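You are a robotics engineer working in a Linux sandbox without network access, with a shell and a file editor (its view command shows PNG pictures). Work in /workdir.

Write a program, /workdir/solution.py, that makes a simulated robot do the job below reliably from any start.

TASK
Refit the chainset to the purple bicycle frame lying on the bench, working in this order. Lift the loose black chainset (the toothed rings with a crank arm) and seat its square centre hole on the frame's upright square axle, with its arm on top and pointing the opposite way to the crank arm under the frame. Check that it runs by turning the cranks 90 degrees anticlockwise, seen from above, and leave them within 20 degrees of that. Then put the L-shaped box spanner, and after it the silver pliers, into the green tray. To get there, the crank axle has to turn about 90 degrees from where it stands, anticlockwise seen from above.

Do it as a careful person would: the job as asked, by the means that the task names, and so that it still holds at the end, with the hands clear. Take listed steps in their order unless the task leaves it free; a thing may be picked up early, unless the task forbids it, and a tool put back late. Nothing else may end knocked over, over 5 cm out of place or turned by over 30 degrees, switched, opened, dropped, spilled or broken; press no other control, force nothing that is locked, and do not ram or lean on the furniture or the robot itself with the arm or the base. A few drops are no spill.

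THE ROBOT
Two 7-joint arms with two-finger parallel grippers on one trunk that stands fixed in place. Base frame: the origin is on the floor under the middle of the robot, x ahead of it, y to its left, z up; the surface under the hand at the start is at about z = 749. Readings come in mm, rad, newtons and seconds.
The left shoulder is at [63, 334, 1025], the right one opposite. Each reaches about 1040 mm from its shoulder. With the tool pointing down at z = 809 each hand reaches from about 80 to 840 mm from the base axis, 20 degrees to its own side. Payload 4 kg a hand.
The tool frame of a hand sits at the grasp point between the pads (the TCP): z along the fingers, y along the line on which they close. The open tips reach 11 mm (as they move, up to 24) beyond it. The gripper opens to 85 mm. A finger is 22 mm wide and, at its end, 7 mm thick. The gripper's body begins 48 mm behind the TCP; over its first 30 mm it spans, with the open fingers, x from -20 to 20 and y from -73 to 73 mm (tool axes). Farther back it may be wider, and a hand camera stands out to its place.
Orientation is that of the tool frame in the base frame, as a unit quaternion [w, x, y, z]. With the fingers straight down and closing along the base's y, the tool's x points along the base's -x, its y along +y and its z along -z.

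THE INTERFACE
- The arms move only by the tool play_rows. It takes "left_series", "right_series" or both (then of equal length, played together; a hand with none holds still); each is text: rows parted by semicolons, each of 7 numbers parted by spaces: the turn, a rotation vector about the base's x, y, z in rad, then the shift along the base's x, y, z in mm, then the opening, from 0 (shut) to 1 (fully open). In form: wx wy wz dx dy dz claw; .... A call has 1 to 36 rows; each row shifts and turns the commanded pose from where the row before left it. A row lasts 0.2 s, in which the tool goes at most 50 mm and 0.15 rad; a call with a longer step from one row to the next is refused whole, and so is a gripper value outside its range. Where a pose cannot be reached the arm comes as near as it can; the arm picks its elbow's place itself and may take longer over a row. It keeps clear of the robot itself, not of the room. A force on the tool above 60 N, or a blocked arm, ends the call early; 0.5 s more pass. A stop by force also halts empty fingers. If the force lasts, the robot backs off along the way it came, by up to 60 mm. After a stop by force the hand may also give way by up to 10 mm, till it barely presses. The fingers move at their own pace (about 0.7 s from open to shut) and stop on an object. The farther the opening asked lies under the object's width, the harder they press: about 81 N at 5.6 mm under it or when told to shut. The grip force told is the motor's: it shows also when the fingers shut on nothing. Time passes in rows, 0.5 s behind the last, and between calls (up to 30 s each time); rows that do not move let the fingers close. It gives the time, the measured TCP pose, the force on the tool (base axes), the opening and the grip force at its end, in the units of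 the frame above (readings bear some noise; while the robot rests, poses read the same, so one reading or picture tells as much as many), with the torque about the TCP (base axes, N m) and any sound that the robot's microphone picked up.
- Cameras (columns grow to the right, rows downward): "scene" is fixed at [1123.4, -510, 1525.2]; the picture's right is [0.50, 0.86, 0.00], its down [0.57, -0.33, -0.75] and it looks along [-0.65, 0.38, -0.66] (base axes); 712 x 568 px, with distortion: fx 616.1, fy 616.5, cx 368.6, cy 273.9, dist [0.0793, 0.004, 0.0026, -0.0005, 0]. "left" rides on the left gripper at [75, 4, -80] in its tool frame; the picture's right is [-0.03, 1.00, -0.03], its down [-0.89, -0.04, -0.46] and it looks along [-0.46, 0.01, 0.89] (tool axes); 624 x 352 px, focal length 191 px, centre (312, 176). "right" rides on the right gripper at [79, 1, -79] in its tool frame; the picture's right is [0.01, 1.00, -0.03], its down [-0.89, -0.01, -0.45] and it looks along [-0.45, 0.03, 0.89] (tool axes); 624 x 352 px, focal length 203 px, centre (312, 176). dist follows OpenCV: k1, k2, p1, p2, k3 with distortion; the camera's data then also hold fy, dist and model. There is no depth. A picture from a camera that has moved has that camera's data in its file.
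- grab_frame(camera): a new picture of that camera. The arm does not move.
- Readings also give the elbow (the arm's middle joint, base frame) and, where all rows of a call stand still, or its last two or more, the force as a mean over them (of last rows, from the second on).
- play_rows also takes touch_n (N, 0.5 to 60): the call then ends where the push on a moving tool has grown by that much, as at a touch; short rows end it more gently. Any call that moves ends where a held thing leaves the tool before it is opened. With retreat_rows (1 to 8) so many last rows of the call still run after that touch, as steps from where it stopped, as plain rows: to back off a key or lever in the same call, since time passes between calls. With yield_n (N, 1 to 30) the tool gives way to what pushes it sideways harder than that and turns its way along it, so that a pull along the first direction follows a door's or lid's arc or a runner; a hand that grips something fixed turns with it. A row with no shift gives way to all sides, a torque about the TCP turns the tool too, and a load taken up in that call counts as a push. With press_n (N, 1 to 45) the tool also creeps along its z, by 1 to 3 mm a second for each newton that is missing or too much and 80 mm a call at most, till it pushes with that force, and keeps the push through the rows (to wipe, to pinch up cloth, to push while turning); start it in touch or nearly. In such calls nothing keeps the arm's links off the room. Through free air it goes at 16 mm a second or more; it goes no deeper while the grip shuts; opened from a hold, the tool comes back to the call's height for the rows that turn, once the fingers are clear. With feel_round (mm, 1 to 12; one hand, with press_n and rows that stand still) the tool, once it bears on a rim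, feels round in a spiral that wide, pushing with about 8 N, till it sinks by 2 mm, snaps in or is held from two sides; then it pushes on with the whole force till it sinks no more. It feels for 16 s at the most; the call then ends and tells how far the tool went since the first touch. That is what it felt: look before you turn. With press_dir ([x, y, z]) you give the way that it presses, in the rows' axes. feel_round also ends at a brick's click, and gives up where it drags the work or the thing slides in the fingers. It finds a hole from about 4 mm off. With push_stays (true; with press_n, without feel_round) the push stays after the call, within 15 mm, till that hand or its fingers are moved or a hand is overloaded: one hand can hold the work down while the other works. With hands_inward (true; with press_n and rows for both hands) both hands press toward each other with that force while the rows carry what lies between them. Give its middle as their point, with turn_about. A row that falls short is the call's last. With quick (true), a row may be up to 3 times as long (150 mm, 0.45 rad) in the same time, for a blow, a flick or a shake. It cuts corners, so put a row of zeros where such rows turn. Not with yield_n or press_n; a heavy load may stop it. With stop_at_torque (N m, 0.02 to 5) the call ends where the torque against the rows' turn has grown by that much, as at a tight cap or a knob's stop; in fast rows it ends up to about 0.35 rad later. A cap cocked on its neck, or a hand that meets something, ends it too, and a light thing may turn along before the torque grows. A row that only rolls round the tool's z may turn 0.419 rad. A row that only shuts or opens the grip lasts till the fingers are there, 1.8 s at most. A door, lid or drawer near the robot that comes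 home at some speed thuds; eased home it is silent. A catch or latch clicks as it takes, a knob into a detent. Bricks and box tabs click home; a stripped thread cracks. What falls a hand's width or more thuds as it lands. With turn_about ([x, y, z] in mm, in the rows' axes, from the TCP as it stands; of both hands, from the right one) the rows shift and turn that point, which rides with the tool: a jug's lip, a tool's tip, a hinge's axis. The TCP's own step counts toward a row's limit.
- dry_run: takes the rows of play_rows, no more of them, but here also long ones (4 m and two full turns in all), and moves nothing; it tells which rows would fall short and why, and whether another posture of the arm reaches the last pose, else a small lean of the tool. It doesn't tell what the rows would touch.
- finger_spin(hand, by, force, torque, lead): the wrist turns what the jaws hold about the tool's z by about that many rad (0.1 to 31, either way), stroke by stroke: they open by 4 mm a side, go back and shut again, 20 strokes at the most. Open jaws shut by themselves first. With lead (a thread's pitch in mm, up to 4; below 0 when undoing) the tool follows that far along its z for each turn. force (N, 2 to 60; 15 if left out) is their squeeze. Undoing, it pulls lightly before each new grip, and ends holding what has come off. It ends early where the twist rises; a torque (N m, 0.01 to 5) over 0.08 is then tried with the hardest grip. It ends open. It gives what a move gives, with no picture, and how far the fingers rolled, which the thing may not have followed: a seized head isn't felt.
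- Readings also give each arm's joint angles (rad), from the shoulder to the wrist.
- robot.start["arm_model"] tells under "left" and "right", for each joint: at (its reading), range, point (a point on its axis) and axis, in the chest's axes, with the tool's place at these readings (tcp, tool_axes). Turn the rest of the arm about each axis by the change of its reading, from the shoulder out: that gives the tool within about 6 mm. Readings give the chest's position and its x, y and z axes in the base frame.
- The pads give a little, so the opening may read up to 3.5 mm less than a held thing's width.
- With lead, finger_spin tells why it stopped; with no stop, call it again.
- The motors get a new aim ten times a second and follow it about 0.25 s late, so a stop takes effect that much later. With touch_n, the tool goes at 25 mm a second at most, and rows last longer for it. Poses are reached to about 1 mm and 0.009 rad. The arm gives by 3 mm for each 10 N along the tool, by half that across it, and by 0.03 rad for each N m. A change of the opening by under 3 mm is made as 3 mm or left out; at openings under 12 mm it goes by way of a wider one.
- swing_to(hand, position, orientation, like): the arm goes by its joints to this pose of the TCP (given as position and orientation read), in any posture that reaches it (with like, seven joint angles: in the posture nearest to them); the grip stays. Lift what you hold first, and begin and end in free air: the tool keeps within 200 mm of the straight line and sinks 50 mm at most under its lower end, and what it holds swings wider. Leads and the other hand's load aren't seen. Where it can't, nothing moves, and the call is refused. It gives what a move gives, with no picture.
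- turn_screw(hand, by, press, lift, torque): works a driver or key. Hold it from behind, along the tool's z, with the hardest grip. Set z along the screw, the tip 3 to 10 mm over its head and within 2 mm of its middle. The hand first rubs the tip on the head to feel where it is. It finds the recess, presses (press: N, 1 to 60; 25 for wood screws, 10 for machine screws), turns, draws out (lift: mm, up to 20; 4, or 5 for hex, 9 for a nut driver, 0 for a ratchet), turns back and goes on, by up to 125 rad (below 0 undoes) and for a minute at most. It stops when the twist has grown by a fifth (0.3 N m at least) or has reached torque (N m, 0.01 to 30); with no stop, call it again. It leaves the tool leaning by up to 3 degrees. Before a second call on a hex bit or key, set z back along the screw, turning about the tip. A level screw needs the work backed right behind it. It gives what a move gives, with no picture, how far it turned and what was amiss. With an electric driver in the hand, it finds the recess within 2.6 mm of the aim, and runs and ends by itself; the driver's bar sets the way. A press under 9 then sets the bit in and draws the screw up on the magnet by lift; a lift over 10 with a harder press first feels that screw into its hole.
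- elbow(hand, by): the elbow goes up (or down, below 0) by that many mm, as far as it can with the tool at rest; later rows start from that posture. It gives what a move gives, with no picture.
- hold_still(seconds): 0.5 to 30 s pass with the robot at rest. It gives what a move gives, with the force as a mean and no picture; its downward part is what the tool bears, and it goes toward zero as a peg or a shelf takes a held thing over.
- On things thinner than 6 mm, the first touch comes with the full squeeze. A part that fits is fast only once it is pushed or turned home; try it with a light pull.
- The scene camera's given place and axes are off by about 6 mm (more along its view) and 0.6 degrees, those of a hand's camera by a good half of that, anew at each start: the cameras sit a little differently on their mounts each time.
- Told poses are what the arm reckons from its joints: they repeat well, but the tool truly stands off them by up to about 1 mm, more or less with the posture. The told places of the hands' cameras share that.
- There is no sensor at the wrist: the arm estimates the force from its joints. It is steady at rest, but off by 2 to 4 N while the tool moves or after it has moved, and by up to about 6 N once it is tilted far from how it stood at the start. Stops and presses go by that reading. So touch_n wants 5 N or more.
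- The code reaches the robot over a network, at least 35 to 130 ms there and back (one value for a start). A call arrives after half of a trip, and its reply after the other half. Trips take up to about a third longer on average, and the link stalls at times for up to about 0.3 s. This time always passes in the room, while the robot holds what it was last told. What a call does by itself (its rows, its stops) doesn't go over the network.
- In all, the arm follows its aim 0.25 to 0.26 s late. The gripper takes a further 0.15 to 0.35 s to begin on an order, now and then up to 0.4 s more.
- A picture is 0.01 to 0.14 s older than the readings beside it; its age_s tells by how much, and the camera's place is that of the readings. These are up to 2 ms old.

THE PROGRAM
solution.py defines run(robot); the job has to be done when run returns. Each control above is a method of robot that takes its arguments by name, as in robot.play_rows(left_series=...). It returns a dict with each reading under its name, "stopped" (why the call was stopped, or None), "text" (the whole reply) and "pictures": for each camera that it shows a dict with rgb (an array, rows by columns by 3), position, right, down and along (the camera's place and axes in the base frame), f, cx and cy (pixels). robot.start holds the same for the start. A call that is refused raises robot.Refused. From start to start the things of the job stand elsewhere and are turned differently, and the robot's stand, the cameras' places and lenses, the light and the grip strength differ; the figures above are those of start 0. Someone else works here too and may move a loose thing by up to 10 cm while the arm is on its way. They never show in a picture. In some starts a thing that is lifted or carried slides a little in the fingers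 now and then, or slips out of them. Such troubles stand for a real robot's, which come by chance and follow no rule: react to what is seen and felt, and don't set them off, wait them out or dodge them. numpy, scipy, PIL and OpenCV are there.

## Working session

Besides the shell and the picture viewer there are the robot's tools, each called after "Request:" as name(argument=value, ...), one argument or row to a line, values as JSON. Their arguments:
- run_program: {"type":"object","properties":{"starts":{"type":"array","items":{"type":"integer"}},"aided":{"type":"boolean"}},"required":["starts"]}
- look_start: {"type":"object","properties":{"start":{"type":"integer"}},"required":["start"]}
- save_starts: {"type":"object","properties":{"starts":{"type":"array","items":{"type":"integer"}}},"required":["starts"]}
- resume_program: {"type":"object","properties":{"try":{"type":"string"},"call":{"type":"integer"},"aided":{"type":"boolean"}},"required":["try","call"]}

Start 0 reads:
time_s: 0.0
left_position: [367.5, 79.1, 1159.2]
left_orientation: [0.0, 0.0, 1.0, 0.0]
left_contact_force: [0.0, 0.0, 0.0]
left_torque: [0.0, 0.0, 0.0]
left_opening: 85.3
left_grasp_force: 0.0
left_joint angles: [0.609, 0.206, -0.098, 1.265, 0.019, 1.672, 2.44]
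left_elbow: [133.0, 286.0, 1436.9]
right_position: [404.9, -218.0, 1133.0]
right_orientation: [0.0, 0.0, 1.0, 0.0]
right_contact_force: [0.0, 0.0, 0.0]
right_torque: [0.0, 0.0, 0.0]
right_opening: 85.3
right_grasp_force: 0.1
right_joint angles: [-0.447, 0.211, -0.955, 1.435, 0.171, 1.583, 2.648]
right_elbow: [130.9, -373.1, 1436.9]
chest position: [-0.1, -0.1, 1024.5]
chest axes: [[1.0, 0.0003, 0.0], [-0.0003, 1.0, 0.0], [0.0, 0.0, 1.0]]
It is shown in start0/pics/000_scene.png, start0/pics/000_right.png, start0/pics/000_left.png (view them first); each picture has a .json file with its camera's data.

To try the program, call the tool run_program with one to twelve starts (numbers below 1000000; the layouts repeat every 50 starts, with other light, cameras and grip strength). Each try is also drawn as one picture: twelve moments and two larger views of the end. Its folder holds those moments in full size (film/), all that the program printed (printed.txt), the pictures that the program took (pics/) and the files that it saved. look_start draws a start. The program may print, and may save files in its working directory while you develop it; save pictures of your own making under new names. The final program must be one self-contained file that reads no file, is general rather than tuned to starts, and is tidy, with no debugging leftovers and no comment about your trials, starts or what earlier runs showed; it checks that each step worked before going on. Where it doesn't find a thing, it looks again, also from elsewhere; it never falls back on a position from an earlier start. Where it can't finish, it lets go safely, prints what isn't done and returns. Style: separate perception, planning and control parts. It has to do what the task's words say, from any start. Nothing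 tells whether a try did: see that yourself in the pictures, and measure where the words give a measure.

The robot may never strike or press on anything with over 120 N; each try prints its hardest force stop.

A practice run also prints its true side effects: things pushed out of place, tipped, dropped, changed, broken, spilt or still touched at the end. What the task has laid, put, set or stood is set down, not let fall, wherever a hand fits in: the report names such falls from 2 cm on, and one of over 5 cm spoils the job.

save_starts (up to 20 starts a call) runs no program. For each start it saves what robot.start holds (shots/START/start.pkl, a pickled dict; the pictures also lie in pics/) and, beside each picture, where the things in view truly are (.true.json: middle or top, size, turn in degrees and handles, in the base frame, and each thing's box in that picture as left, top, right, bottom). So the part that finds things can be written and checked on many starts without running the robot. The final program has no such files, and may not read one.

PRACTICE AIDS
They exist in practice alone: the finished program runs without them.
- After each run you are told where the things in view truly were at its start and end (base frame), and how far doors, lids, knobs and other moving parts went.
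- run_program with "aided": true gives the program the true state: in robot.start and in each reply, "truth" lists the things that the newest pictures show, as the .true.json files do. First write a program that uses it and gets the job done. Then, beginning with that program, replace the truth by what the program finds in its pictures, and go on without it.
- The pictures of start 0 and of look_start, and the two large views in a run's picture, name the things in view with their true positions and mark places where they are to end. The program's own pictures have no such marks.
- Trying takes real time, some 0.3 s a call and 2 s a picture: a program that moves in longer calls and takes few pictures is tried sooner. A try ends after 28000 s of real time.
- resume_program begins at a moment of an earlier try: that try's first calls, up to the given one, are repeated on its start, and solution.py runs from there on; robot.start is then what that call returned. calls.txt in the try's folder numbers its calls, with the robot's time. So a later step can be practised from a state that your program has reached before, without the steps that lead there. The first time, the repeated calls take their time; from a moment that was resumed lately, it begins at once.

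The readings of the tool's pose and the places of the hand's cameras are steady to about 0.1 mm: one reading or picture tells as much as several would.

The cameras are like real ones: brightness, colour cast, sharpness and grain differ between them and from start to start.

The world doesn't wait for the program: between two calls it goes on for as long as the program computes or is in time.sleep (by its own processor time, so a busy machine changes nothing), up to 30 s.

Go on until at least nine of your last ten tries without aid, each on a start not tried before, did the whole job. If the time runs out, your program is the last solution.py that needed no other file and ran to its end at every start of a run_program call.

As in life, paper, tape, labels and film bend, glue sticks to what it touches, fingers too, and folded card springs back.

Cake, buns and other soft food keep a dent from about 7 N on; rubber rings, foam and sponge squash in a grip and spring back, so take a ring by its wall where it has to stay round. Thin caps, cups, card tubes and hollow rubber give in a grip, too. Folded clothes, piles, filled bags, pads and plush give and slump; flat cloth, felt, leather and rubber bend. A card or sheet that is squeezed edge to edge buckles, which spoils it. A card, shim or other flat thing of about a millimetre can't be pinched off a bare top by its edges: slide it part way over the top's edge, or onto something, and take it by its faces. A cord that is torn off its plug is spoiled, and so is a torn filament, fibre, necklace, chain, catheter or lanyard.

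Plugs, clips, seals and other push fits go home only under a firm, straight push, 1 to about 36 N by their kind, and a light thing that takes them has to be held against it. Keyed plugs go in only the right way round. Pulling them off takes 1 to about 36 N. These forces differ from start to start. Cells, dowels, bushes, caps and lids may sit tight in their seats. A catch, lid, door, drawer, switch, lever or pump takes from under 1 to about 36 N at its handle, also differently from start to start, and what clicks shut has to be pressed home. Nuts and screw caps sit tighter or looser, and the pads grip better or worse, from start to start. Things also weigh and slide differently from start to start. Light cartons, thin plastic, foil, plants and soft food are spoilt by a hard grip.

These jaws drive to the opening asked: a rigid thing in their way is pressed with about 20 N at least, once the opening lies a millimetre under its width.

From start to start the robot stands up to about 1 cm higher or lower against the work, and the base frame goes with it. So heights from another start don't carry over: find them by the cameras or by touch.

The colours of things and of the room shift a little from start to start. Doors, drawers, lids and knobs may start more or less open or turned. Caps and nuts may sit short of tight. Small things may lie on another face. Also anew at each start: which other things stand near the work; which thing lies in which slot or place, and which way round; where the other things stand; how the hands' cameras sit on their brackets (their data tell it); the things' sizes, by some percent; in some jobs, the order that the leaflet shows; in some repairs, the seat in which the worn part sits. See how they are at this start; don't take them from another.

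```bash
cd /workdir && ls -laR . | head -50 && cat start0/pics/*.json; nproc; free -g; python3 -c "import cv2, scipy, numpy; print(cv2.__version__, scipy.__version__, numpy.__version__)"; python3 --version
```

```text
.:
total 16
drwxr-xr-x  4 agent agent 4096 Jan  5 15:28 .
drwxr-xr-x 22 root  root  4096 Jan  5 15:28 ..
drwxr-xr-x  2 agent agent 4096 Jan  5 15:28 pics
drwxr-xr-x  3 agent agent 4096 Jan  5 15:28 start0

./pics:
total 8
drwxr-xr-x 2 agent agent 4096 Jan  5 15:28 .
drwxr-xr-x 4 agent agent 4096 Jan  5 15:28 ..

./start0:
total 12
drwxr-xr-x 3 agent agent 4096 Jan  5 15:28 .
drwxr-xr-x 4 agent agent 4096 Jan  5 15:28 ..
drwxr-xr-x 2 agent agent 4096 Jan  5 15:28 pics

./start0/pics:
total 1288
drwxr-xr-x 2 agent agent   4096 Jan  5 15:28 .
drwxr-xr-x 3 agent agent   4096 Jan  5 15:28 ..
-rw-r--r-- 1 agent agent    192 Jan  1  1970 000_left.json
-rw-r--r-- 1 agent agent 362526 Jan  1  1970 000_left.png
-rw-r--r-- 1 agent agent    197 Jan  1  1970 000_right.json
-rw-r--r-- 1 agent agent 351023 Jan  1  1970 000_right.png
-rw-r--r-- 1 agent agent    273 Jan  1  1970 000_scene.json
-rw-r--r-- 1 agent agent 577896 Jan  1  1970 000_scene.png
{"position": [292.9, 83.8, 1239.5], "right": [0.0336, 0.999, 0.029], "down": [0.887, -0.0432, 0.4597], "along": [0.4605, 0.0103, -0.8876], "f": 190.8, "cx": 312.0, "cy": 176.0, "age_s": 0.031}{"position": [325.9, -216.6, 1211.2], "right": [-0.0066, 0.9994, 0.0325], "down": [0.8923, -0.0087, 0.4512], "along": [0.4513, 0.032, -0.8918], "f": 203.1, "cx": 312.0, "cy": 176.0, "age_s": 0.027}{"position": [1123.4, -510.0, 1525.2], "right": [0.5023, 0.8647, 0.0], "down": [0.5675, -0.3297, -0.7545], "along": [-0.6524, 0.379, -0.6563], "f": 616.1, "cx": 368.6, "cy": 273.9, "fy": 616.5, "dist": [0.0793, 0.004, 0.0026, -0.0005, 0], "model":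 "radial", "age_s": 0.036}2
               total        used        free      shared  buff/cache   available
Mem:               3           0           3           0           0           3
Swap:              0           0           0
4.12.0 1.16.1 2.3.5
Python 3.13.15
```

View /workdir/start0/pics/000_scene.png

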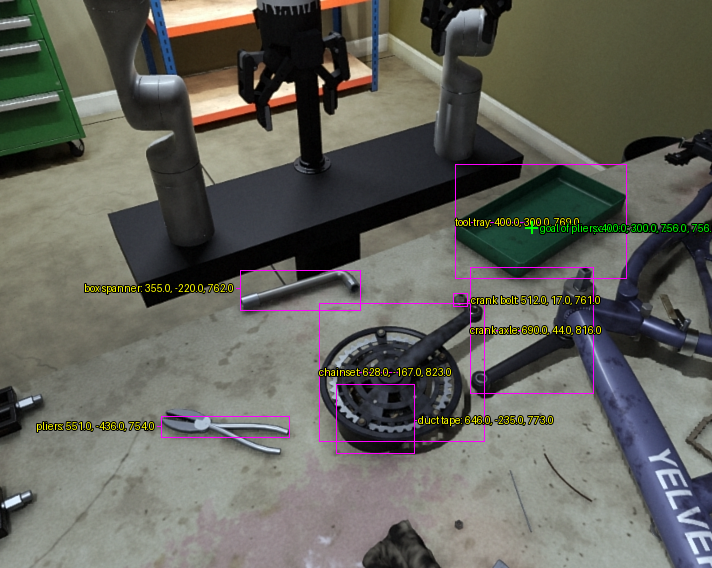

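View /workdir/start0/pics/000_right.png

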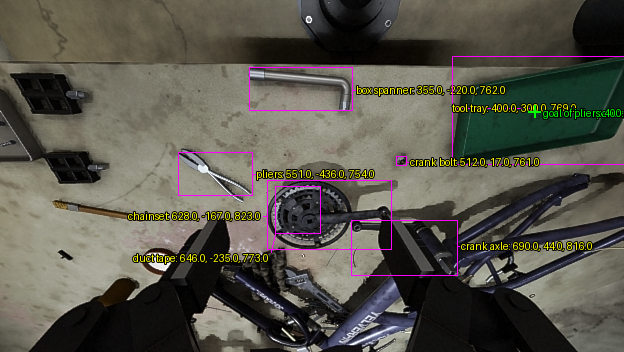

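View /workdir/start0/pics/000_left.png

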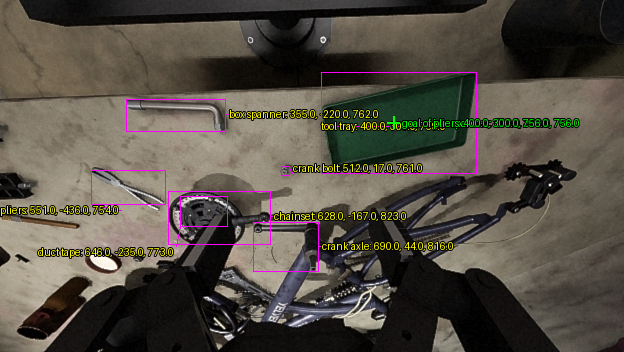

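Request:
save_starts(
  starts=[0,1,2,3,4,5,6,7,8,9,10,11,12,13,14,15,16,17,18,19],
)

```text
shots/0: start.pkl, pics/000_scene.true.json, pics/000_right.true.json, pics/000_left.true.json
shots/1: start.pkl, pics/000_scene.true.json, pics/000_right.true.json, pics/000_left.true.json
shots/2: start.pkl, pics/000_scene.true.json, pics/000_right.true.json, pics/000_left.true.json
shots/3: start.pkl, pics/000_scene.true.json, pics/000_right.true.json, pics/000_left.true.json
shots/4: start.pkl, pics/000_scene.true.json, pics/000_right.true.json, pics/000_left.true.json
shots/5: start.pkl, pics/000_scene.true.json, pics/000_right.true.json, pics/000_left.true.json
shots/6: start.pkl, pics/000_scene.true.json, pics/000_right.true.json, pics/000_left.true.json
shots/7: start.pkl, pics/000_scene.true.json, pics/000_right.true.json, pics/000_left.true.json
shots/8: start.pkl, pics/000_scene.true.json, pics/000_right.true.json, pics/000_left.true.json
shots/9: start.pkl, pics/000_scene.true.json, pics/000_right.true.json, pics/000_left.true.json
shots/10: start.pkl, pics/000_scene.true.json, pics/000_right.true.json, pics/000_left.true.json
shots/11: start.pkl, pics/000_scene.true.json, pics/000_right.true.json, pics/000_left.true.json
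shots/12: start.pkl, pics/000_scene.true.json, pics/000_right.true.json, pics/000_left.true.json
shots/13: start.pkl, pics/000_scene.true.json, pics/000_right.true.json, pics/000_left.true.json
shots/14: start.pkl, pics/000_scene.true.json, pics/000_right.true.json, pics/000_left.true.json
shots/15: start.pkl, pics/000_scene.true.json, pics/000_right.true.json, pics/000_left.true.json
shots/16: start.pkl, pics/000_scene.true.json, pics/000_right.true.json, pics/000_left.true.json
shots/17: start.pkl, pics/000_scene.true.json, pics/000_right.true.json, pics/000_left.true.json
shots/18: start.pkl, pics/000_scene.true.json, pics/000_right.true.json, pics/000_left.true.json
shots/19: start.pkl, pics/000_scene.true.json, pics/000_right.true.json, pics/000_left.true.json
```

```bash
cd /workdir && ls -R shots/0; cat shots/0/pics/000_scene.true.json; echo; cat shots/0/pics/000_right.true.json; python3 -c "
import pickle
d=pickle.load(open('shots/0/start.pkl','rb'))
for k,v in d.items():
    if k=='pictures':
        for c,p in v.items(): print(c,{a:(b.shape if hasattr(b,'shape') and a=='rgb' else b) for a,b in p.items()})
    else: print(k,repr(v))
"
```

```text
shots/0:
pics
start.pkl

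shots/0/pics:
000_left.json
000_left.png
000_left.true.json
000_right.json
000_right.png
000_right.true.json
000_scene.json
000_scene.png
000_scene.true.json
{"time_s": 0.0, "things": [{"name": "crank axle", "centre": [690.0, 44.0, 816.0], "handles": [[690.0, -49.0, 790.0]], "moves": "turns", "axis": [0.0, 0.0, 1.0], "pivot": [690.0, 84.0, 865.0], "now": 0.0, "shut_open": [0.0, 360.0], "box": [470, 267, 593, 393]}, {"name": "box spanner", "centre": [355.0, -220.0, 762.0], "size": [209.0, 24.0, 64.0], "yaw": -94.0, "tilt": 95, "foot_top_z": [746.0, 777.0], "box": [240, 270, 360, 310]}, {"name": "tool tray", "centre": [400.0, 300.0, 769.0], "size": [340.0, 170.0, 40.0], "yaw": 100.0, "tilt": 0, "foot_top_z": [749.0, 789.0], "box": [455, 164, 626, 278]}, {"name": "pliers", "centre": [551.0, -436.0, 754.0], "size": [30.0, 190.0, 11.0], "yaw": 141.0, "tilt": 0, "foot_top_z": [748.0, 760.0], "box": [161, 416, 289, 437]}, {"name": "chainset", "centre": [628.0, -167.0, 823.0], "size": [287.0, 196.0, 51.0], "yaw": -75.0, "tilt": 0, "foot_top_z": [797.0, 848.0], "handles": [[616.0, -83.0, 838.0]], "box": [319, 303, 484, 441]}, {"name": "crank bolt", "centre": [512.0, 17.0, 761.0], "size": [24.0, 24.0, 23.0], "yaw": -86.0, "tilt": 0, "foot_top_z": [749.0, 772.0], "box": [453, 293, 467, 306]}, {"name": "duct tape", "centre": [646.0, -235.0, 773.0], "size": [115.0, 115.0, 48.0], "yaw": -75.0, "tilt": 0, "foot_top_z": [749.0, 797.0], "box": [336, 384, 414, 453]}]}
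{"time_s": 0.0, "things": [{"name": "crank axle", "centre": [690.0, 44.0, 816.0], "handles": [[690.0, -49.0, 790.0]], "moves": "turns", "axis": [0.0, 0.0, 1.0], "pivot": [690.0, 84.0, 865.0], "now": 0.0, "shut_open": [0.0, 360.0], "box": [351, 220, 457, 275]}, {"name": "box spanner", "centre": [355.0, -220.0, 762.0], "size": [209.0, 24.0, 64.0], "yaw": -94.0, "tilt": 95, "foot_top_z": [746.0, 777.0], "box": [249, 67, 352, 110]}, {"name": "tool tray", "centre": [400.0, 300.0, 769.0], "size": [340.0, 170.0, 40.0], "yaw": 100.0, "tilt": 0, "foot_top_z": [749.0, 789.0], "box": [452, 56, 624, 164]}, {"name": "pliers", "centre": [551.0, -436.0, 754.0], "size": [30.0, 190.0, 11.0], "yaw": 141.0, "tilt": 0, "foot_top_z": [748.0, 760.0], "box": [178, 152, 252, 195]}, {"name": "chainset", "centre": [628.0, -167.0, 823.0], "size": [287.0, 196.0, 51.0], "yaw": -75.0, "tilt": 0, "foot_top_z": [797.0, 848.0], "handles": [[616.0, -83.0, 838.0]], "box": [267, 180, 391, 249]}, {"name": "crank bolt", "centre": [512.0, 17.0, 761.0], "size": [24.0, 24.0, 23.0], "yaw": -86.0, "tilt": 0, "foot_top_z": [749.0, 772.0], "box": [396, 156, 406, 165]}, {"name": "duct tape", "centre": [646.0, -235.0, 773.0], "size": [115.0, 115.0, 48.0], "yaw": -75.0, "tilt": 0, "foot_top_z": [749.0, 797.0], "box": [275, 186, 320, 233]}]}stopped None
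text 'time_s: 0.0\nleft_position: [367.5, 79.1, 1159.2]\nleft_orientation: [0.0, 0.0, 1.0, 0.0]\nleft_contact_force: [0.0, 0.0, 0.0]\nleft_torque: [0.0, 0.0, 0.0]\nleft_opening: 85.3\nleft_grasp_force: 0.0\nleft_joint angles: [0.609, 0.206, -0.098, 1.265, 0.019, 1.672, 2.44]\nleft_elbow: [133.0, 286.0, 1436.9]\nright_position: [404.9, -218.0, 1133.0]\nright_orientation: [0.0, 0.0, 1.0, 0.0]\nright_contact_force: [0.0, 0.0, 0.0]\nright_torque: [0.0, 0.0, 0.0]\nright_opening: 85.3\nright_grasp_force: 0.1\nright_joint angles: [-0.447, 0.211, -0.955, 1.435, 0.171, 1.583, 2.648]\nright_elbow: [130.9, -373.1, 1436.9]\nchest position: [-0.1, -0.1, 1024.5]\nchest axes: [[1.0, 0.0003, 0.0], [-0.0003, 1.0, 0.0], [0.0, 0.0, 1.0]]'
time_s 0.0
left_position [367.5, 79.1, 1159.2]
left_orientation [0.0, 0.0, 1.0, 0.0]
left_contact_force [0.0, 0.0, 0.0]
left_torque [0.0, 0.0, 0.0]
left_opening 85.3
left_grasp_force 0.0
left_joint angles [0.609, 0.206, -0.098, 1.265, 0.019, 1.672, 2.44]
left_elbow [133.0, 286.0, 1436.9]
right_position [404.9, -218.0, 1133.0]
right_orientation [0.0, 0.0, 1.0, 0.0]
right_contact_force [0.0, 0.0, 0.0]
right_torque [0.0, 0.0, 0.0]
right_opening 85.3
right_grasp_force 0.1
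right_joint angles [-0.447, 0.211, -0.955, 1.435, 0.171, 1.583, 2.648]
right_elbow [130.9, -373.1, 1436.9]
chest position [-0.1, -0.1, 1024.5]
chest axes [[1.0, 0.0003, 0.0], [-0.0003, 1.0, 0.0], [0.0, 0.0, 1.0]]
scene {'position': array([1123.4, -510. , 1525.2]), 'right': array([0.5023, 0.8647, 0.    ]), 'down': array([ 0.5675, -0.3297, -0.7545]), 'along': array([-0.6524,  0.379 , -0.6563]), 'f': 616.1, 'cx': 368.6, 'cy': 273.9, 'fy': 616.5, 'dist': array([ 0.0793,  0.004 ,  0.0026, -0.0005,  0.    ]), 'model': 'radial', 'age_s': 0.036, 'rgb': (568, 712, 3)}
right {'position': array([ 325.9, -216.6, 1211.2]), 'right': array([-0.0066,  0.9994,  0.0325]), 'down': array([ 0.8923, -0.0087,  0.4512]), 'along': array([ 0.4513,  0.032 , -0.8918]), 'f': 203.1, 'cx': 312.0, 'cy': 176.0, 'age_s': 0.027, 'rgb': (352, 624, 3)}
left {'position': array([ 292.9,   83.8, 1239.5]), 'right': array([0.0336, 0.999 , 0.029 ]), 'down': array([ 0.887 , -0.0432,  0.4597]), 'along': array([ 0.4605,  0.0103, -0.8876]), 'f': 190.8, 'cx': 312.0, 'cy': 176.0, 'age_s': 0.031, 'rgb': (352, 624, 3)}
arm_model {'left': {'at': [0.60842, 0.20577, -0.09704, 1.26484, 0.02007, 1.67237, 2.44032], 'range': [[-3.05433, 3.05433], [-2.19911, 2.19911], [-3.05433, 3.05433], [0.03491, 2.53073], [-3.05433, 3.05433], [-2.04204, 2.04204], [-3.05433, 3.05433]], 'point': [[60.0, 330.0, -128.4], [63.1, 334.4, 0.0], [102.0, 315.1, 205.9], [133.1, 285.7, 412.0], [287.4, 147.0, 433.2], [367.8, 78.8, 443.9], [367.6, 78.8, 276.4]], 'axis': [[0.0, 0.0, -1.0], [0.5715, 0.8206, 0.0], [0.1676, -0.1167, 0.9789], [0.6467, 0.7625, -0.0198], [0.76, -0.642, 0.1009], [0.6453, 0.7639, 0.0001], [-0.0003, 0.0005, -1.0]], 'slides': [False, False, False, False, False, False, False], 'tcp': [367.6, 78.9, 134.4], 'tool_axes': [[-1.0, 0.0001,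 0.0003], [0.0001, 1.0, 0.0005], [-0.0003, 0.0005, -1.0]]}, 'right': {'at': [-0.4475, 0.21049, -0.95435, 1.43466, 0.17157, 1.58336, 2.64784], 'range': [[-3.05433, 3.05433], [-2.19911, 2.19911], [-3.05433, 3.05433], [0.03491, 2.53073], [-3.05433, 3.05433], [-2.04204, 2.04204], [-3.05433, 3.05433]], 'point': [[60.0, -330.0, -128.4], [57.7, -334.8, 0.0], [94.5, -359.6, 205.7], [131.2, -373.1, 412.6], [311.7, -268.7, 416.4], [404.8, -218.3, 417.8], [404.8, -218.2, 250.3]], 'axis': [[0.0, 0.0, 1.0], [0.4327, 0.9015, 0.0], [-0.1883, 0.0904, -0.9779], [-0.4693, 0.8664, 0.1704], [-0.8803, -0.4742, -0.013], [-0.4743, 0.8804, -0.0003], [-0.0006, 0.0, 1.0]], 'slides': [False, False, False, False, False, False, False], 'tcp': [404.9, -218.2, 108.3], 'tool_axes': [[-1.0, -0.0004, -0.0006], [-0.0004, 1.0, 0.0], [0.0006, 0.0, -1.0]]}}
```

Request:
save_starts(
  starts=[20,21,22,23,24,25,26,27,28,29,30,31,32,33,34,35,36,37,38,39],
)

```text
shots/20: start.pkl, pics/000_scene.true.json, pics/000_right.true.json, pics/000_left.true.json
shots/21: start.pkl, pics/000_scene.true.json, pics/000_right.true.json, pics/000_left.true.json
shots/22: start.pkl, pics/000_scene.true.json, pics/000_right.true.json, pics/000_left.true.json
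shots/23: start.pkl, pics/000_scene.true.json, pics/000_right.true.json, pics/000_left.true.json
shots/24: start.pkl, pics/000_scene.true.json, pics/000_right.true.json, pics/000_left.true.json
shots/25: start.pkl, pics/000_scene.true.json, pics/000_right.true.json, pics/000_left.true.json
shots/26: start.pkl, pics/000_scene.true.json, pics/000_right.true.json, pics/000_left.true.json
shots/27: start.pkl, pics/000_scene.true.json, pics/000_right.true.json, pics/000_left.true.json
shots/28: start.pkl, pics/000_scene.true.json, pics/000_right.true.json, pics/000_left.true.json
shots/29: start.pkl, pics/000_scene.true.json, pics/000_right.true.json, pics/000_left.true.json
shots/30: start.pkl, pics/000_scene.true.json, pics/000_right.true.json, pics/000_left.true.json
shots/31: start.pkl, pics/000_scene.true.json, pics/000_right.true.json, pics/000_left.true.json
shots/32: start.pkl, pics/000_scene.true.json, pics/000_right.true.json, pics/000_left.true.json
shots/33: start.pkl, pics/000_scene.true.json, pics/000_right.true.json, pics/000_left.true.json
shots/34: start.pkl, pics/000_scene.true.json, pics/000_right.true.json, pics/000_left.true.json
shots/35: start.pkl, pics/000_scene.true.json, pics/000_right.true.json, pics/000_left.true.json
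shots/36: start.pkl, pics/000_scene.true.json, pics/000_right.true.json, pics/000_left.true.json
shots/37: start.pkl, pics/000_scene.true.json, pics/000_right.true.json, pics/000_left.true.json
shots/38: start.pkl, pics/000_scene.true.json, pics/000_right.true.json, pics/000_left.true.json
shots/39: start.pkl, pics/000_scene.true.json, pics/000_right.true.json, pics/000_left.true.json
```

```bash
cd /workdir && cat > tt.py <<'E'
import json,pickle,glob
import numpy as np
def truth(s):
    T={}
    for c in ('scene','right','left'):
        for t in json.load(open(f'shots/{s}/pics/000_{c}.true.json'))['things']:
            T.setdefault(t['name'],t)
    return T
if __name__=='__main__':
  for s in range(40):
    T=truth(s)
    d=pickle.load(open(f'shots/{s}/start.pkl','rb'))
    print(s, d['left_position'],d['right_position'],d['chest position'], d['pictures']['scene']['position'], d['pictures']['scene']['rgb'].shape, d['pictures']['scene']['f'],d['pictures']['right']['f'],d['pictures']['left']['f'])
    for n,t in T.items():
        print('    ',n,{k:v for k,v in t.items() if k not in('name','box','moves','axis','shut_open')})
E
python3 tt.py | head -120
```

```text
0 [367.5, 79.1, 1159.2] [404.9, -218.0, 1133.0] [-0.1, -0.1, 1024.5] [1123.4 -510.  1525.2] (568, 712, 3) 616.1 203.1 190.8
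     crank axle {'centre': [690.0, 44.0, 816.0], 'handles': [[690.0, -49.0, 790.0]], 'pivot': [690.0, 84.0, 865.0], 'now': 0.0}
     box spanner {'centre': [355.0, -220.0, 762.0], 'size': [209.0, 24.0, 64.0], 'yaw': -94.0, 'tilt': 95, 'foot_top_z': [746.0, 777.0]}
     tool tray {'centre': [400.0, 300.0, 769.0], 'size': [340.0, 170.0, 40.0], 'yaw': 100.0, 'tilt': 0, 'foot_top_z': [749.0, 789.0]}
     pliers {'centre': [551.0, -436.0, 754.0], 'size': [30.0, 190.0, 11.0], 'yaw': 141.0, 'tilt': 0, 'foot_top_z': [748.0, 760.0]}
     chainset {'centre': [628.0, -167.0, 823.0], 'size': [287.0, 196.0, 51.0], 'yaw': -75.0, 'tilt': 0, 'foot_top_z': [797.0, 848.0], 'handles': [[616.0, -83.0, 838.0]]}
     crank bolt {'centre': [512.0, 17.0, 761.0], 'size': [24.0, 24.0, 23.0], 'yaw': -86.0, 'tilt': 0, 'foot_top_z': [749.0, 772.0]}
     duct tape {'centre': [646.0, -235.0, 773.0], 'size': [115.0, 115.0, 48.0], 'yaw': -75.0, 'tilt': 0, 'foot_top_z': [749.0, 797.0]}
1 [396.2, 232.7, 1172.3] [421.4, -184.2, 1121.0] [-0.1, -0.1, 1024.9] [1030.8  288.6 1838.7] (568, 712, 3) 587.6 226.1 229.1
     crank axle {'centre': [707.0, 142.0, 825.0], 'handles': [[717.0, 49.0, 799.0]], 'pivot': [702.0, 182.0, 874.0], 'now': 4.5}
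     box spanner {'centre': [379.0, -151.0, 770.0], 'size': [209.0, 24.0, 64.0], 'yaw': -92.0, 'tilt': 95, 'foot_top_z': [754.0, 786.0]}
     tool tray {'centre': [428.0, 519.0, 778.0], 'size': [340.0, 170.0, 40.0], 'yaw': -74.0, 'tilt': 0, 'foot_top_z': [758.0, 798.0]}
     pliers {'centre': [395.0, -386.0, 763.0], 'size': [30.0, 190.0, 11.0], 'yaw': 134.0, 'tilt': 0, 'foot_top_z': [757.0, 769.0]}
     chainset {'centre': [637.0, -63.0, 831.0], 'size': [287.0, 196.0, 51.0], 'yaw': -83.0, 'tilt': 0, 'foot_top_z': [806.0, 857.0], 'handles': [[639.0, 22.0, 847.0]]}
     duct tape {'centre': [631.0, -132.0, 782.0], 'size': [115.0, 115.0, 48.0], 'yaw': -89.0, 'tilt': 0, 'foot_top_z': [758.0, 806.0]}
     pliers handle {'centre': [392.0, -394.0, 763.0], 'pivot': [372.0, -407.0, 763.0], 'now': -0.0}
     crank bolt {'centre': [511.0, 91.0, 769.0], 'size': [24.0, 24.0, 23.0], 'yaw': -93.0, 'tilt': 0, 'foot_top_z': [758.0, 781.0]}
2 [369.1, 72.2, 1147.7] [464.0, -283.1, 1100.8] [-0.3, -0.0, 1024.8] [1311.5 -138.8 1530.3] (568, 712, 3) 596.9 188.9 221.8
     crank axle {'centre': [733.0, -5.0, 825.0], 'handles': [[730.0, -98.0, 799.0]], 'pivot': [734.0, 35.0, 873.0], 'now': 4.4}
     box spanner {'centre': [368.0, -252.0, 770.0], 'size': [209.0, 24.0, 64.0], 'yaw': -100.0, 'tilt': 95, 'foot_top_z': [754.0, 786.0]}
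     tool tray {'centre': [486.0, 380.0, 778.0], 'size': [340.0, 170.0, 40.0], 'yaw': -103.0, 'tilt': 0, 'foot_top_z': [758.0, 798.0]}
     pliers {'centre': [458.0, -446.0, 763.0], 'size': [30.0, 190.0, 11.0], 'yaw': -4.0, 'tilt': 0, 'foot_top_z': [757.0, 769.0]}
     chainset {'centre': [645.0, -234.0, 831.0], 'size': [287.0, 196.0, 51.0], 'yaw': -79.0, 'tilt': 0, 'foot_top_z': [806.0, 857.0], 'handles': [[640.0, -149.0, 847.0]]}
     duct tape {'centre': [651.0, -310.0, 782.0], 'size': [115.0, 115.0, 48.0], 'yaw': -84.0, 'tilt': 0, 'foot_top_z': [758.0, 806.0]}
     pliers handle {'centre': [455.0, -438.0, 763.0], 'pivot': [461.0, -414.0, 763.0], 'now': -0.0}
     crank bolt {'centre': [541.0, -27.0, 769.0], 'size': [24.0, 24.0, 23.0], 'yaw': -98.0, 'tilt': 0, 'foot_top_z': [758.0, 781.0]}
3 [427.3, 169.4, 1105.3] [386.5, -249.5, 1174.3] [0.0, -0.1, 1024.8] [1092.8 -182.1 1674.1] (568, 712, 3) 726.4 237.7 193.4
     crank axle {'centre': [743.0, 58.0, 810.0], 'handles': [[751.0, -35.0, 783.0]], 'pivot': [739.0, 98.0, 858.0], 'now': 4.4}
     box spanner {'centre': [408.0, -226.0, 755.0], 'size': [209.0, 24.0, 64.0], 'yaw': -93.0, 'tilt': 95, 'foot_top_z': [739.0, 771.0]}
     tool tray {'centre': [504.0, 176.0, 762.0], 'size': [340.0, 170.0, 40.0], 'yaw': -168.0, 'tilt': 0, 'foot_top_z': [742.0, 782.0]}
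     pliers {'centre': [595.0, -471.0, 747.0], 'size': [30.0, 190.0, 11.0], 'yaw': -80.0, 'tilt': 0, 'foot_top_z': [741.0, 753.0]}
     crank bolt {'centre': [539.0, 1.0, 754.0], 'size': [24.0, 24.0, 23.0], 'yaw': -93.0, 'tilt': 0, 'foot_top_z': [742.0, 765.0]}
     swing arm {'centre': [744.0, 340.0, 846.0], 'pivot': [806.0, 165.0, 853.0], 'now': -0.0}
4 [358.0, 116.2, 1184.4] [391.8, -239.3, 1111.3] [0.0, 0.2, 1024.8] [ 924.5 -693.2 1617.9] (568, 712, 3) 519.0 229.9 236.9
     crank axle {'centre': [723.0, 33.0, 823.0], 'handles': [[729.0, -60.0, 797.0]], 'pivot': [721.0, 73.0, 872.0], 'now': 4.6}
     box spanner {'centre': [383.0, -244.0, 768.0], 'size': [209.0, 24.0, 64.0], 'yaw': -94.0, 'tilt': 95, 'foot_top_z': [752.0, 784.0]}
     tool tray {'centre': [566.0, 244.0, 775.0], 'size': [340.0, 170.0, 40.0], 'yaw': 178.0, 'tilt': 0, 'foot_top_z': [755.0, 796.0]}
     pliers {'centre': [490.0, -522.0, 760.0], 'size': [30.0, 190.0, 11.0], 'yaw': 40.0, 'tilt': 0, 'foot_top_z': [754.0, 766.0]}
     chainset {'centre': [650.0, -170.0, 829.0], 'size': [287.0, 196.0, 51.0], 'yaw': -78.0, 'tilt': 0, 'foot_top_z': [803.0, 855.0], 'handles': [[644.0, -85.0, 844.0]]}
     duct tape {'centre': [663.0, -241.0, 779.0], 'size': [115.0, 115.0, 48.0], 'yaw': -72.0, 'tilt': 0, 'foot_top_z': [755.0, 804.0]}
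     crank bolt {'centre': [542.0, -9.0, 767.0], 'size': [24.0, 24.0, 23.0], 'yaw': -94.0, 'tilt': 0, 'foot_top_z': [755.0, 778.0]}
5 [428.2, 167.1, 1086.6] [401.8, -221.6, 1126.0] [0.0, -0.0, 1024.8] [1164.2  142.8 1645. ] (568, 712, 3) 664.4 219.6 206.9
     crank axle {'centre': [730.0, 104.0, 810.0], 'handles': [[740.0, 11.0, 783.0]], 'pivot': [726.0, 144.0, 858.0], 'now': 4.4}
     box spanner {'centre': [400.0, -188.0, 755.0], 'size': [209.0, 24.0, 64.0], 'yaw': -92.0, 'tilt': 95, 'foot_top_z': [739.0, 771.0]}
     tool tray {'centre': [483.0, 295.0, 762.0], 'size': [340.0, 170.0, 40.0], 'yaw': -87.0, 'tilt': 0, 'foot_top_z': [742.0, 782.0]}
     pliers {'centre': [625.0, -337.0, 747.0], 'size': [30.0, 190.0, 11.0], 'yaw': -43.0, 'tilt': 0, 'foot_top_z': [741.0, 753.0]}
     crank bolt {'centre': [547.0, 42.0, 754.0], 'size': [24.0, 24.0, 23.0], 'yaw': -86.0, 'tilt': 0, 'foot_top_z': [742.0, 765.0]}
     chainset {'centre': [662.0, -103.0, 816.0], 'size': [287.0, 196.0, 51.0], 'yaw': -79.0, 'tilt': 0, 'foot_top_z': [790.0, 841.0], 'handles': [[657.0, -19.0, 831.0]]}
     swing arm {'centre': [726.0, 385.0, 846.0], 'pivot': [791.0, 212.0, 853.0], 'now': -0.0}
6 [420.4, 185.2, 1096.5] [428.3, -166.6, 1106.3] [0.0, 0.0, 1024.9] [1186.9 -334.1 1465.8] (568, 712, 3) 777.2 200.2 200.3
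     crank axle {'centre': [702.0, 100.0, 829.0], 'handles': [[710.0, 7.0, 802.0]], 'pivot': [700.0, 140.0, 878.0], 'now': 4.5}
     box spanner {'centre': [366.0, -180.0, 772.0], 'size': [209.0, 24.0, 64.0], 'yaw': -93.0, 'tilt': 95, 'foot_top_z': [756.0, 788.0]}
     tool tray {'centre': [600.0, 267.0, 779.0], 'size': [340.0, 170.0, 40.0], 'yaw': -134.0, 'tilt': 0, 'foot_top_z': [759.0, 799.0]}
     pliers {'centre': [502.0, -356.0, 764.0], 'size': [30.0, 190.0, 11.0], 'yaw': 122.0, 'tilt': 0, 'foot_top_z': [758.0, 770.0]}
     chainset {'centre': [640.0, -137.0, 833.0], 'size': [287.0, 196.0, 51.0], 'yaw': -99.0, 'tilt': 0, 'foot_top_z': [807.0, 858.0], 'handles': [[664.0, -56.0, 848.0]]}
     crank bolt {'centre': [516.0, 42.0, 771.0], 'size': [24.0, 24.0, 23.0], 'yaw': -90.0, 'tilt': 0, 'foot_top_z': [759.0, 782.0]}
     duct tape {'centre': [628.0, -207.0, 783.0], 'size': [115.0, 115.0, 48.0], 'yaw': -99.0, 'tilt': 0, 'foot_top_z': [759.0, 807.0]}
     pliers handle {'centre': [497.0, -363.0, 764.0], 'pivot': [475.0, -372.0, 765.0], 'now': -0.0}
     swing arm {'centre': [707.0, 382.0, 866.0], 'pivot': [767.0, 206.0, 873.0], 'now': -0.0}
7 [434.4, 151.2, 1105.5] [434.5, -151.6, 1140.7] [0.1, -0.0, 1024.8] [1271.5 -492.1 1675. ] (568, 712, 3) 770.4 228.3 190.9
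     crank axle {'centre': [726.0, 89.0, 825.0], 'handles': [[734.0, -3.0, 798.0]], 'pivot': [722.0, 129.0, 873.0], 'now': 4.5}
     box spanner {'centre': [390.0, -194.0, 770.0], 'size': [209.0, 24.0, 64.0], 'yaw': -93.0, 'tilt': 95, 'foot_top_z': [754.0, 785.0]}
     tool tray {'centre': [576.0, 293.0, 777.0], 'size': [340.0, 170.0, 40.0], 'yaw': -60.0, 'tilt': 0, 'foot_top_z': [757.0, 797.0]}
     pliers {'centre': [543.0, -80.0, 762.0], 'size': [30.0, 190.0, 11.0], 'yaw': 119.0, 'tilt': 0, 'foot_top_z': [756.0, 768.0]}
     crank bolt {'centre': [542.0, 35.0, 769.0], 'size': [24.0, 24.0, 23.0], 'yaw': -94.0, 'tilt': 0, 'foot_top_z': [757.0, 780.0]}
     chainset {'centre': [665.0, -116.0, 831.0], 'size': [287.0, 196.0, 51.0], 'yaw': -103.0, 'tilt': 0, 'foot_top_z': [805.0, 856.0], 'handles': [[695.0, -37.0, 846.0]]}
     pliers handle {'centre': [538.0, -88.0, 762.0], 'pivot': [515.0, -95.0, 763.0], 'now': -0.0}
     duct tape {'centre': [650.0, -183.0, 781.0], 'size': [115.0, 115.0, 48.0], 'yaw': -107.0, 'tilt': 0, 'foot_top_z': [757.0, 805.0]}
     swing arm {'centre': [727.0, 371.0, 860.0], 'pivot': [789.0, 196.0, 868.0], 'now': -0.0}
8 [472.3, 269.2, 1086.4] [414.4, -199.9, 1075.6] [0.0, 0.0, 1025.0] [ 817.9 -761.9 1467.7] (568, 712, 3) 517.6 213.6 199.3
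     crank axle {'centre': [651.0, 152.0, 810.0], 'handles': [[668.0, 61.0, 783.0]], 'pivot': [644.0, 192.0, 858.0], 'now': 4.5}
     box spanner {'centre': [344.0, -162.0, 755.0], 'size': [209.0, 24.0, 64.0], 'yaw': -88.0, 'tilt': 95, 'foot_top_z': [739.0, 771.0]}
     tool tray {'centre': [453.0, 320.0, 762.0], 'size': [340.0, 170.0, 40.0], 'yaw': -22.0, 'tilt': 0, 'foot_top_z': [742.0, 782.0]}
     pliers {'centre': [571.0, -370.0, 747.0], 'size': [30.0, 190.0, 11.0], 'yaw': 164.0, 'tilt': 0, 'foot_top_z': [741.0, 753.0]}
     swing arm {'centre': [626.0, 433.0, 846.0], 'pivot': [704.0, 265.0, 853.0], 'now': -0.0}
     chainset {'centre': [620.0, -105.0, 816.0], 'size': [287.0, 196.0, 51.0], 'yaw': -72.0, 'tilt': 0, 'foot_top_z': [790.0, 841.0], 'handles': [[604.0, -22.0, 831.0]]}
     duct tape {'centre': [633.0, -163.0, 766.0], 'size': [115.0, 115.0, 48.0], 'yaw': -71.0, 'tilt': 0, 'foot_top_z': [742.0, 790.0]}
     crank bolt {'centre': [469.0, 75.0, 754.0], 'size': [24.0, 24.0, 23.0], 'yaw': -80.0, 'tilt': 0, 'foot_top_z': [742.0, 765.0]}
     pliers handle {'centre': [572.0, -379.0, 748.0], 'pivot': [562.0, -400.0, 748.0], 'now': -0.0}
9 [370.4, 61.3, 1175.9] [454.5, -412.7, 1096.0] [-0.0, 0.2, 1024.9] [ 879.7  109.3 1785.1] (568, 712, 3) 683.6 190.6 224.7
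     crank axle {'centre': [650.0, -7.0, 815.0], 'handles': [[648.0, -100.0, 788.0]], 'pivot': [651.0, 33.0, 863.0], 'now': 4.5}
     box spanner {'centre': [286.0, -252.0, 760.0], 'size': [209.0, 24.0, 64.0], 'yaw': -100.0, 'tilt': 95, 'foot_top_z': [744.0, 776.0]}
     tool tray {'centre': [470.0, 205.0, 767.0], 'size': [340.0, 170.0, 40.0], 'yaw': 150.0, 'tilt': 0, 'foot_top_z': [747.0, 787.0]}
     pliers {'centre': [341.0, -563.0, 752.0], 'size': [30.0, 190.0, 11.0], 'yaw': 45.0, 'tilt': 0, 'foot_top_z': [746.0, 758.0]}
     chainset {'centre': [558.0, -200.0, 821.0], 'size': [287.0, 196.0, 51.0], 'yaw': -94.0, 'tilt': 0, 'foot_top_z': [795.0, 846.0], 'handles': [[575.0, -117.0, 836.0]]}
     duct tape {'centre': [547.0, -266.0, 771.0], 'size': [115.0, 115.0, 48.0], 'yaw': -98.0, 'tilt': 0, 'foot_top_z': [747.0, 795.0]}
     pliers handle {'centre': [332.0, -560.0, 753.0], 'pivot': [319.0, -540.0, 753.0], 'now': -0.0}
     crank bolt {'centre': [444.0, -47.0, 759.0], 'size': [24.0, 24.0, 23.0], 'yaw': -90.0, 'tilt': 0, 'foot_top_z': [747.0, 770.0]}
     pedal {'centre': [340.0, -660.0, 758.0], 'size': [17.0, 15.0, 33.0], 'yaw': 22.0, 'tilt': 90, 'foot_top_z': [751.0, 766.0]}
10 [448.2, 102.6, 1116.5] [406.6, -215.1, 1137.3] [-0.0, -0.0, 1024.9] [ 924.3 -576.1 1662.9] (568, 712, 3) 606.8 238.0 220.2
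     crank axle {'centre': [648.0, 24.0, 820.0], 'handles': [[647.0, -69.0, 793.0]], 'pivot': [649.0, 64.0, 869.0], 'now': 0.0}
     box spanner {'centre': [310.0, -251.0, 762.0], 'size': [209.0, 24.0, 64.0], 'yaw': -95.0, 'tilt': 95, 'foot_top_z': [747.0, 778.0]}
     tool tray {'centre': [483.0, 264.0, 770.0], 'size': [340.0, 170.0, 40.0], 'yaw': -11.0, 'tilt': 0, 'foot_top_z': [750.0, 790.0]}
     pliers {'centre': [500.0, -500.0, 755.0], 'size': [30.0, 190.0, 11.0], 'yaw': 119.0, 'tilt': 0, 'foot_top_z': [749.0, 761.0]}
     crank bolt {'centre': [449.0, -9.0, 761.0], 'size': [24.0, 24.0, 23.0], 'yaw': -94.0, 'tilt': 0, 'foot_top_z': [750.0, 773.0]}
     chainset {'centre': [613.0, -178.0, 823.0], 'size': [287.0, 196.0, 51.0], 'yaw': -95.0, 'tilt': 0, 'foot_top_z': [798.0, 849.0], 'handles': [[630.0, -95.0, 839.0]]}
     swing arm {'centre': [660.0, 306.0, 857.0], 'pivot': [718.0, 129.0, 863.0], 'now': -0.0}
     duct tape {'centre': [596.0, -241.0, 774.0], 'size': [115.0, 115.0, 48.0], 'yaw': -94.0, 'tilt': 0, 'foot_top_z': [750.0, 798.0]}
11 [344.8, 150.1, 1180.3] [418.6, -190.8, 1102.9] [0.1, 0.2, 1024.8] [ 893.2 -556.6 1535.3] (568, 712, 3) 531.2 197.4 209.8
     crank axle {'centre': [652.0, 110.0, 814.0], 'handles': [[668.0, 19.0, 788.0]], 'pivot': [646.0, 150.0, 863.0], 'now': 4.5}
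     box spanner {'centre': [342.0, -201.0, 759.0], 'size': [209.0, 24.0, 64.0], 'yaw': -88.0, 'tilt': 95, 'foot_top_z': [744.0, 775.0]}
     tool tray {'centre': [385.0, 197.0, 767.0], 'size': [340.0, 170.0, 40.0], 'yaw': 11.0, 'tilt': 0, 'foot_top_z': [747.0, 787.0]}
     pliers {'centre': [540.0, -343.0, 752.0], 'size': [30.0, 190.0, 11.0], 'yaw': -69.0, 'tilt': 0, 'foot_top_z': [746.0, 758.0]}
     chainset {'centre': [614.0, -97.0, 820.0], 'size': [287.0, 196.0, 51.0], 'yaw': -80.0, 'tilt': 0, 'foot_top_z': [795.0, 846.0], 'handles': [[611.0, -12.0, 836.0]]}
     duct tape {'centre': [622.0, -155.0, 771.0], 'size': [115.0, 115.0, 48.0], 'yaw': -84.0, 'tilt': 0, 'foot_top_z': [747.0, 795.0]}
     pliers handle {'centre': [546.0, -336.0, 752.0], 'pivot': [570.0, -332.0, 752.0], 'now': -0.0}
     crank bolt {'centre': [456.0, 43.0, 758.0], 'size': [24.0, 24.0, 23.0], 'yaw': -84.0, 'tilt': 0, 'foot_top_z': [747.0, 770.0]}
12 [439.3, 136.6, 1093.1] [368.5, -275.2, 1157.6] [0.1, 0.0, 1024.6] [1236.2 -146.3 1547.9] (568, 712, 3) 646.3 226.9 211.4
     crank axle {'centre': [712.0, -10.0, 815.0], 'handles': [[709.0, -103.0, 789.0]], 'pivot': [713.0, 30.0, 864.0], 'now': 4.5}
     box spanner {'centre': [347.0, -255.0, 760.0], 'size': [209.0, 24.0, 64.0], 'yaw': -99.0, 'tilt': 95, 'foot_top_z': [745.0, 776.0]}
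     tool tray {'centre': [575.0, 233.0, 768.0], 'size': [340.0, 170.0, 40.0], 'yaw': -45.0, 'tilt': 0, 'foot_top_z': [748.0, 788.0]}
     pliers {'centre': [528.0, -457.0, 753.0], 'size': [30.0, 190.0, 11.0], 'yaw': -110.0, 'tilt': 0, 'foot_top_z': [747.0, 759.0]}
     crank bolt {'centre': [503.0, -31.0, 759.0], 'size': [24.0, 24.0, 23.0], 'yaw': -97.0, 'tilt': 0, 'foot_top_z': [748.0, 771.0]}
     chainset {'centre': [595.0, -229.0, 821.0], 'size': [287.0, 196.0, 51.0], 'yaw': -96.0, 'tilt': 0, 'foot_top_z': [796.0, 847.0], 'handles': [[615.0, -146.0, 837.0]]}
     swing arm {'centre': [745.0, 270.0, 851.0], 'pivot': [787.0, 89.0, 858.0], 'now': -0.0}
     duct tape {'centre': [591.0, -290.0, 772.0], 'size': [115.0, 115.0, 48.0], 'yaw': -102.0, 'tilt': 0, 'foot_top_z': [748.0, 796.0]}
13 [541.7, 42.3, 1107.7] [394.6, -373.0, 1132.6] [-0.0, 0.2, 1025.0] [ 816.5 -512.5 1724.2] (568, 712, 3) 616.3 204.6 238.3
     crank axle {'centre': [667.0, -49.0, 814.0], 'handles': [[663.0, -142.0, 787.0]], 'pivot': [668.0, -9.0, 862.0], 'now': 4.5}
     box spanner {'centre': [299.0, -288.0, 759.0], 'size': [209.0, 24.0, 64.0], 'yaw': -101.0, 'tilt': 95, 'foot_top_z': [743.0, 774.0]}
     tool tray {'centre': [356.0, 48.0, 766.0], 'size': [340.0, 170.0, 40.0], 'yaw': -99.0, 'tilt': 0, 'foot_top_z': [746.0, 786.0]}Traceback (most recent call last):
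  File "/workdir/tt.py", line 15, in <module>
    print('    ',n,{k:v for k,v in t.items() if k not in('name','box','moves','axis','shut_open')})
    ~~~~~^^^^^^^^^^^^^^^^^^^^^^^^^^^^^^^^^^^^^^^^^^^^^^^^^^^^^^^^^^^^^^^^^^^^^^^^^^^^^^^^^^^^^^^^^^
BrokenPipeError: [Errno 32] Broken pipe
```

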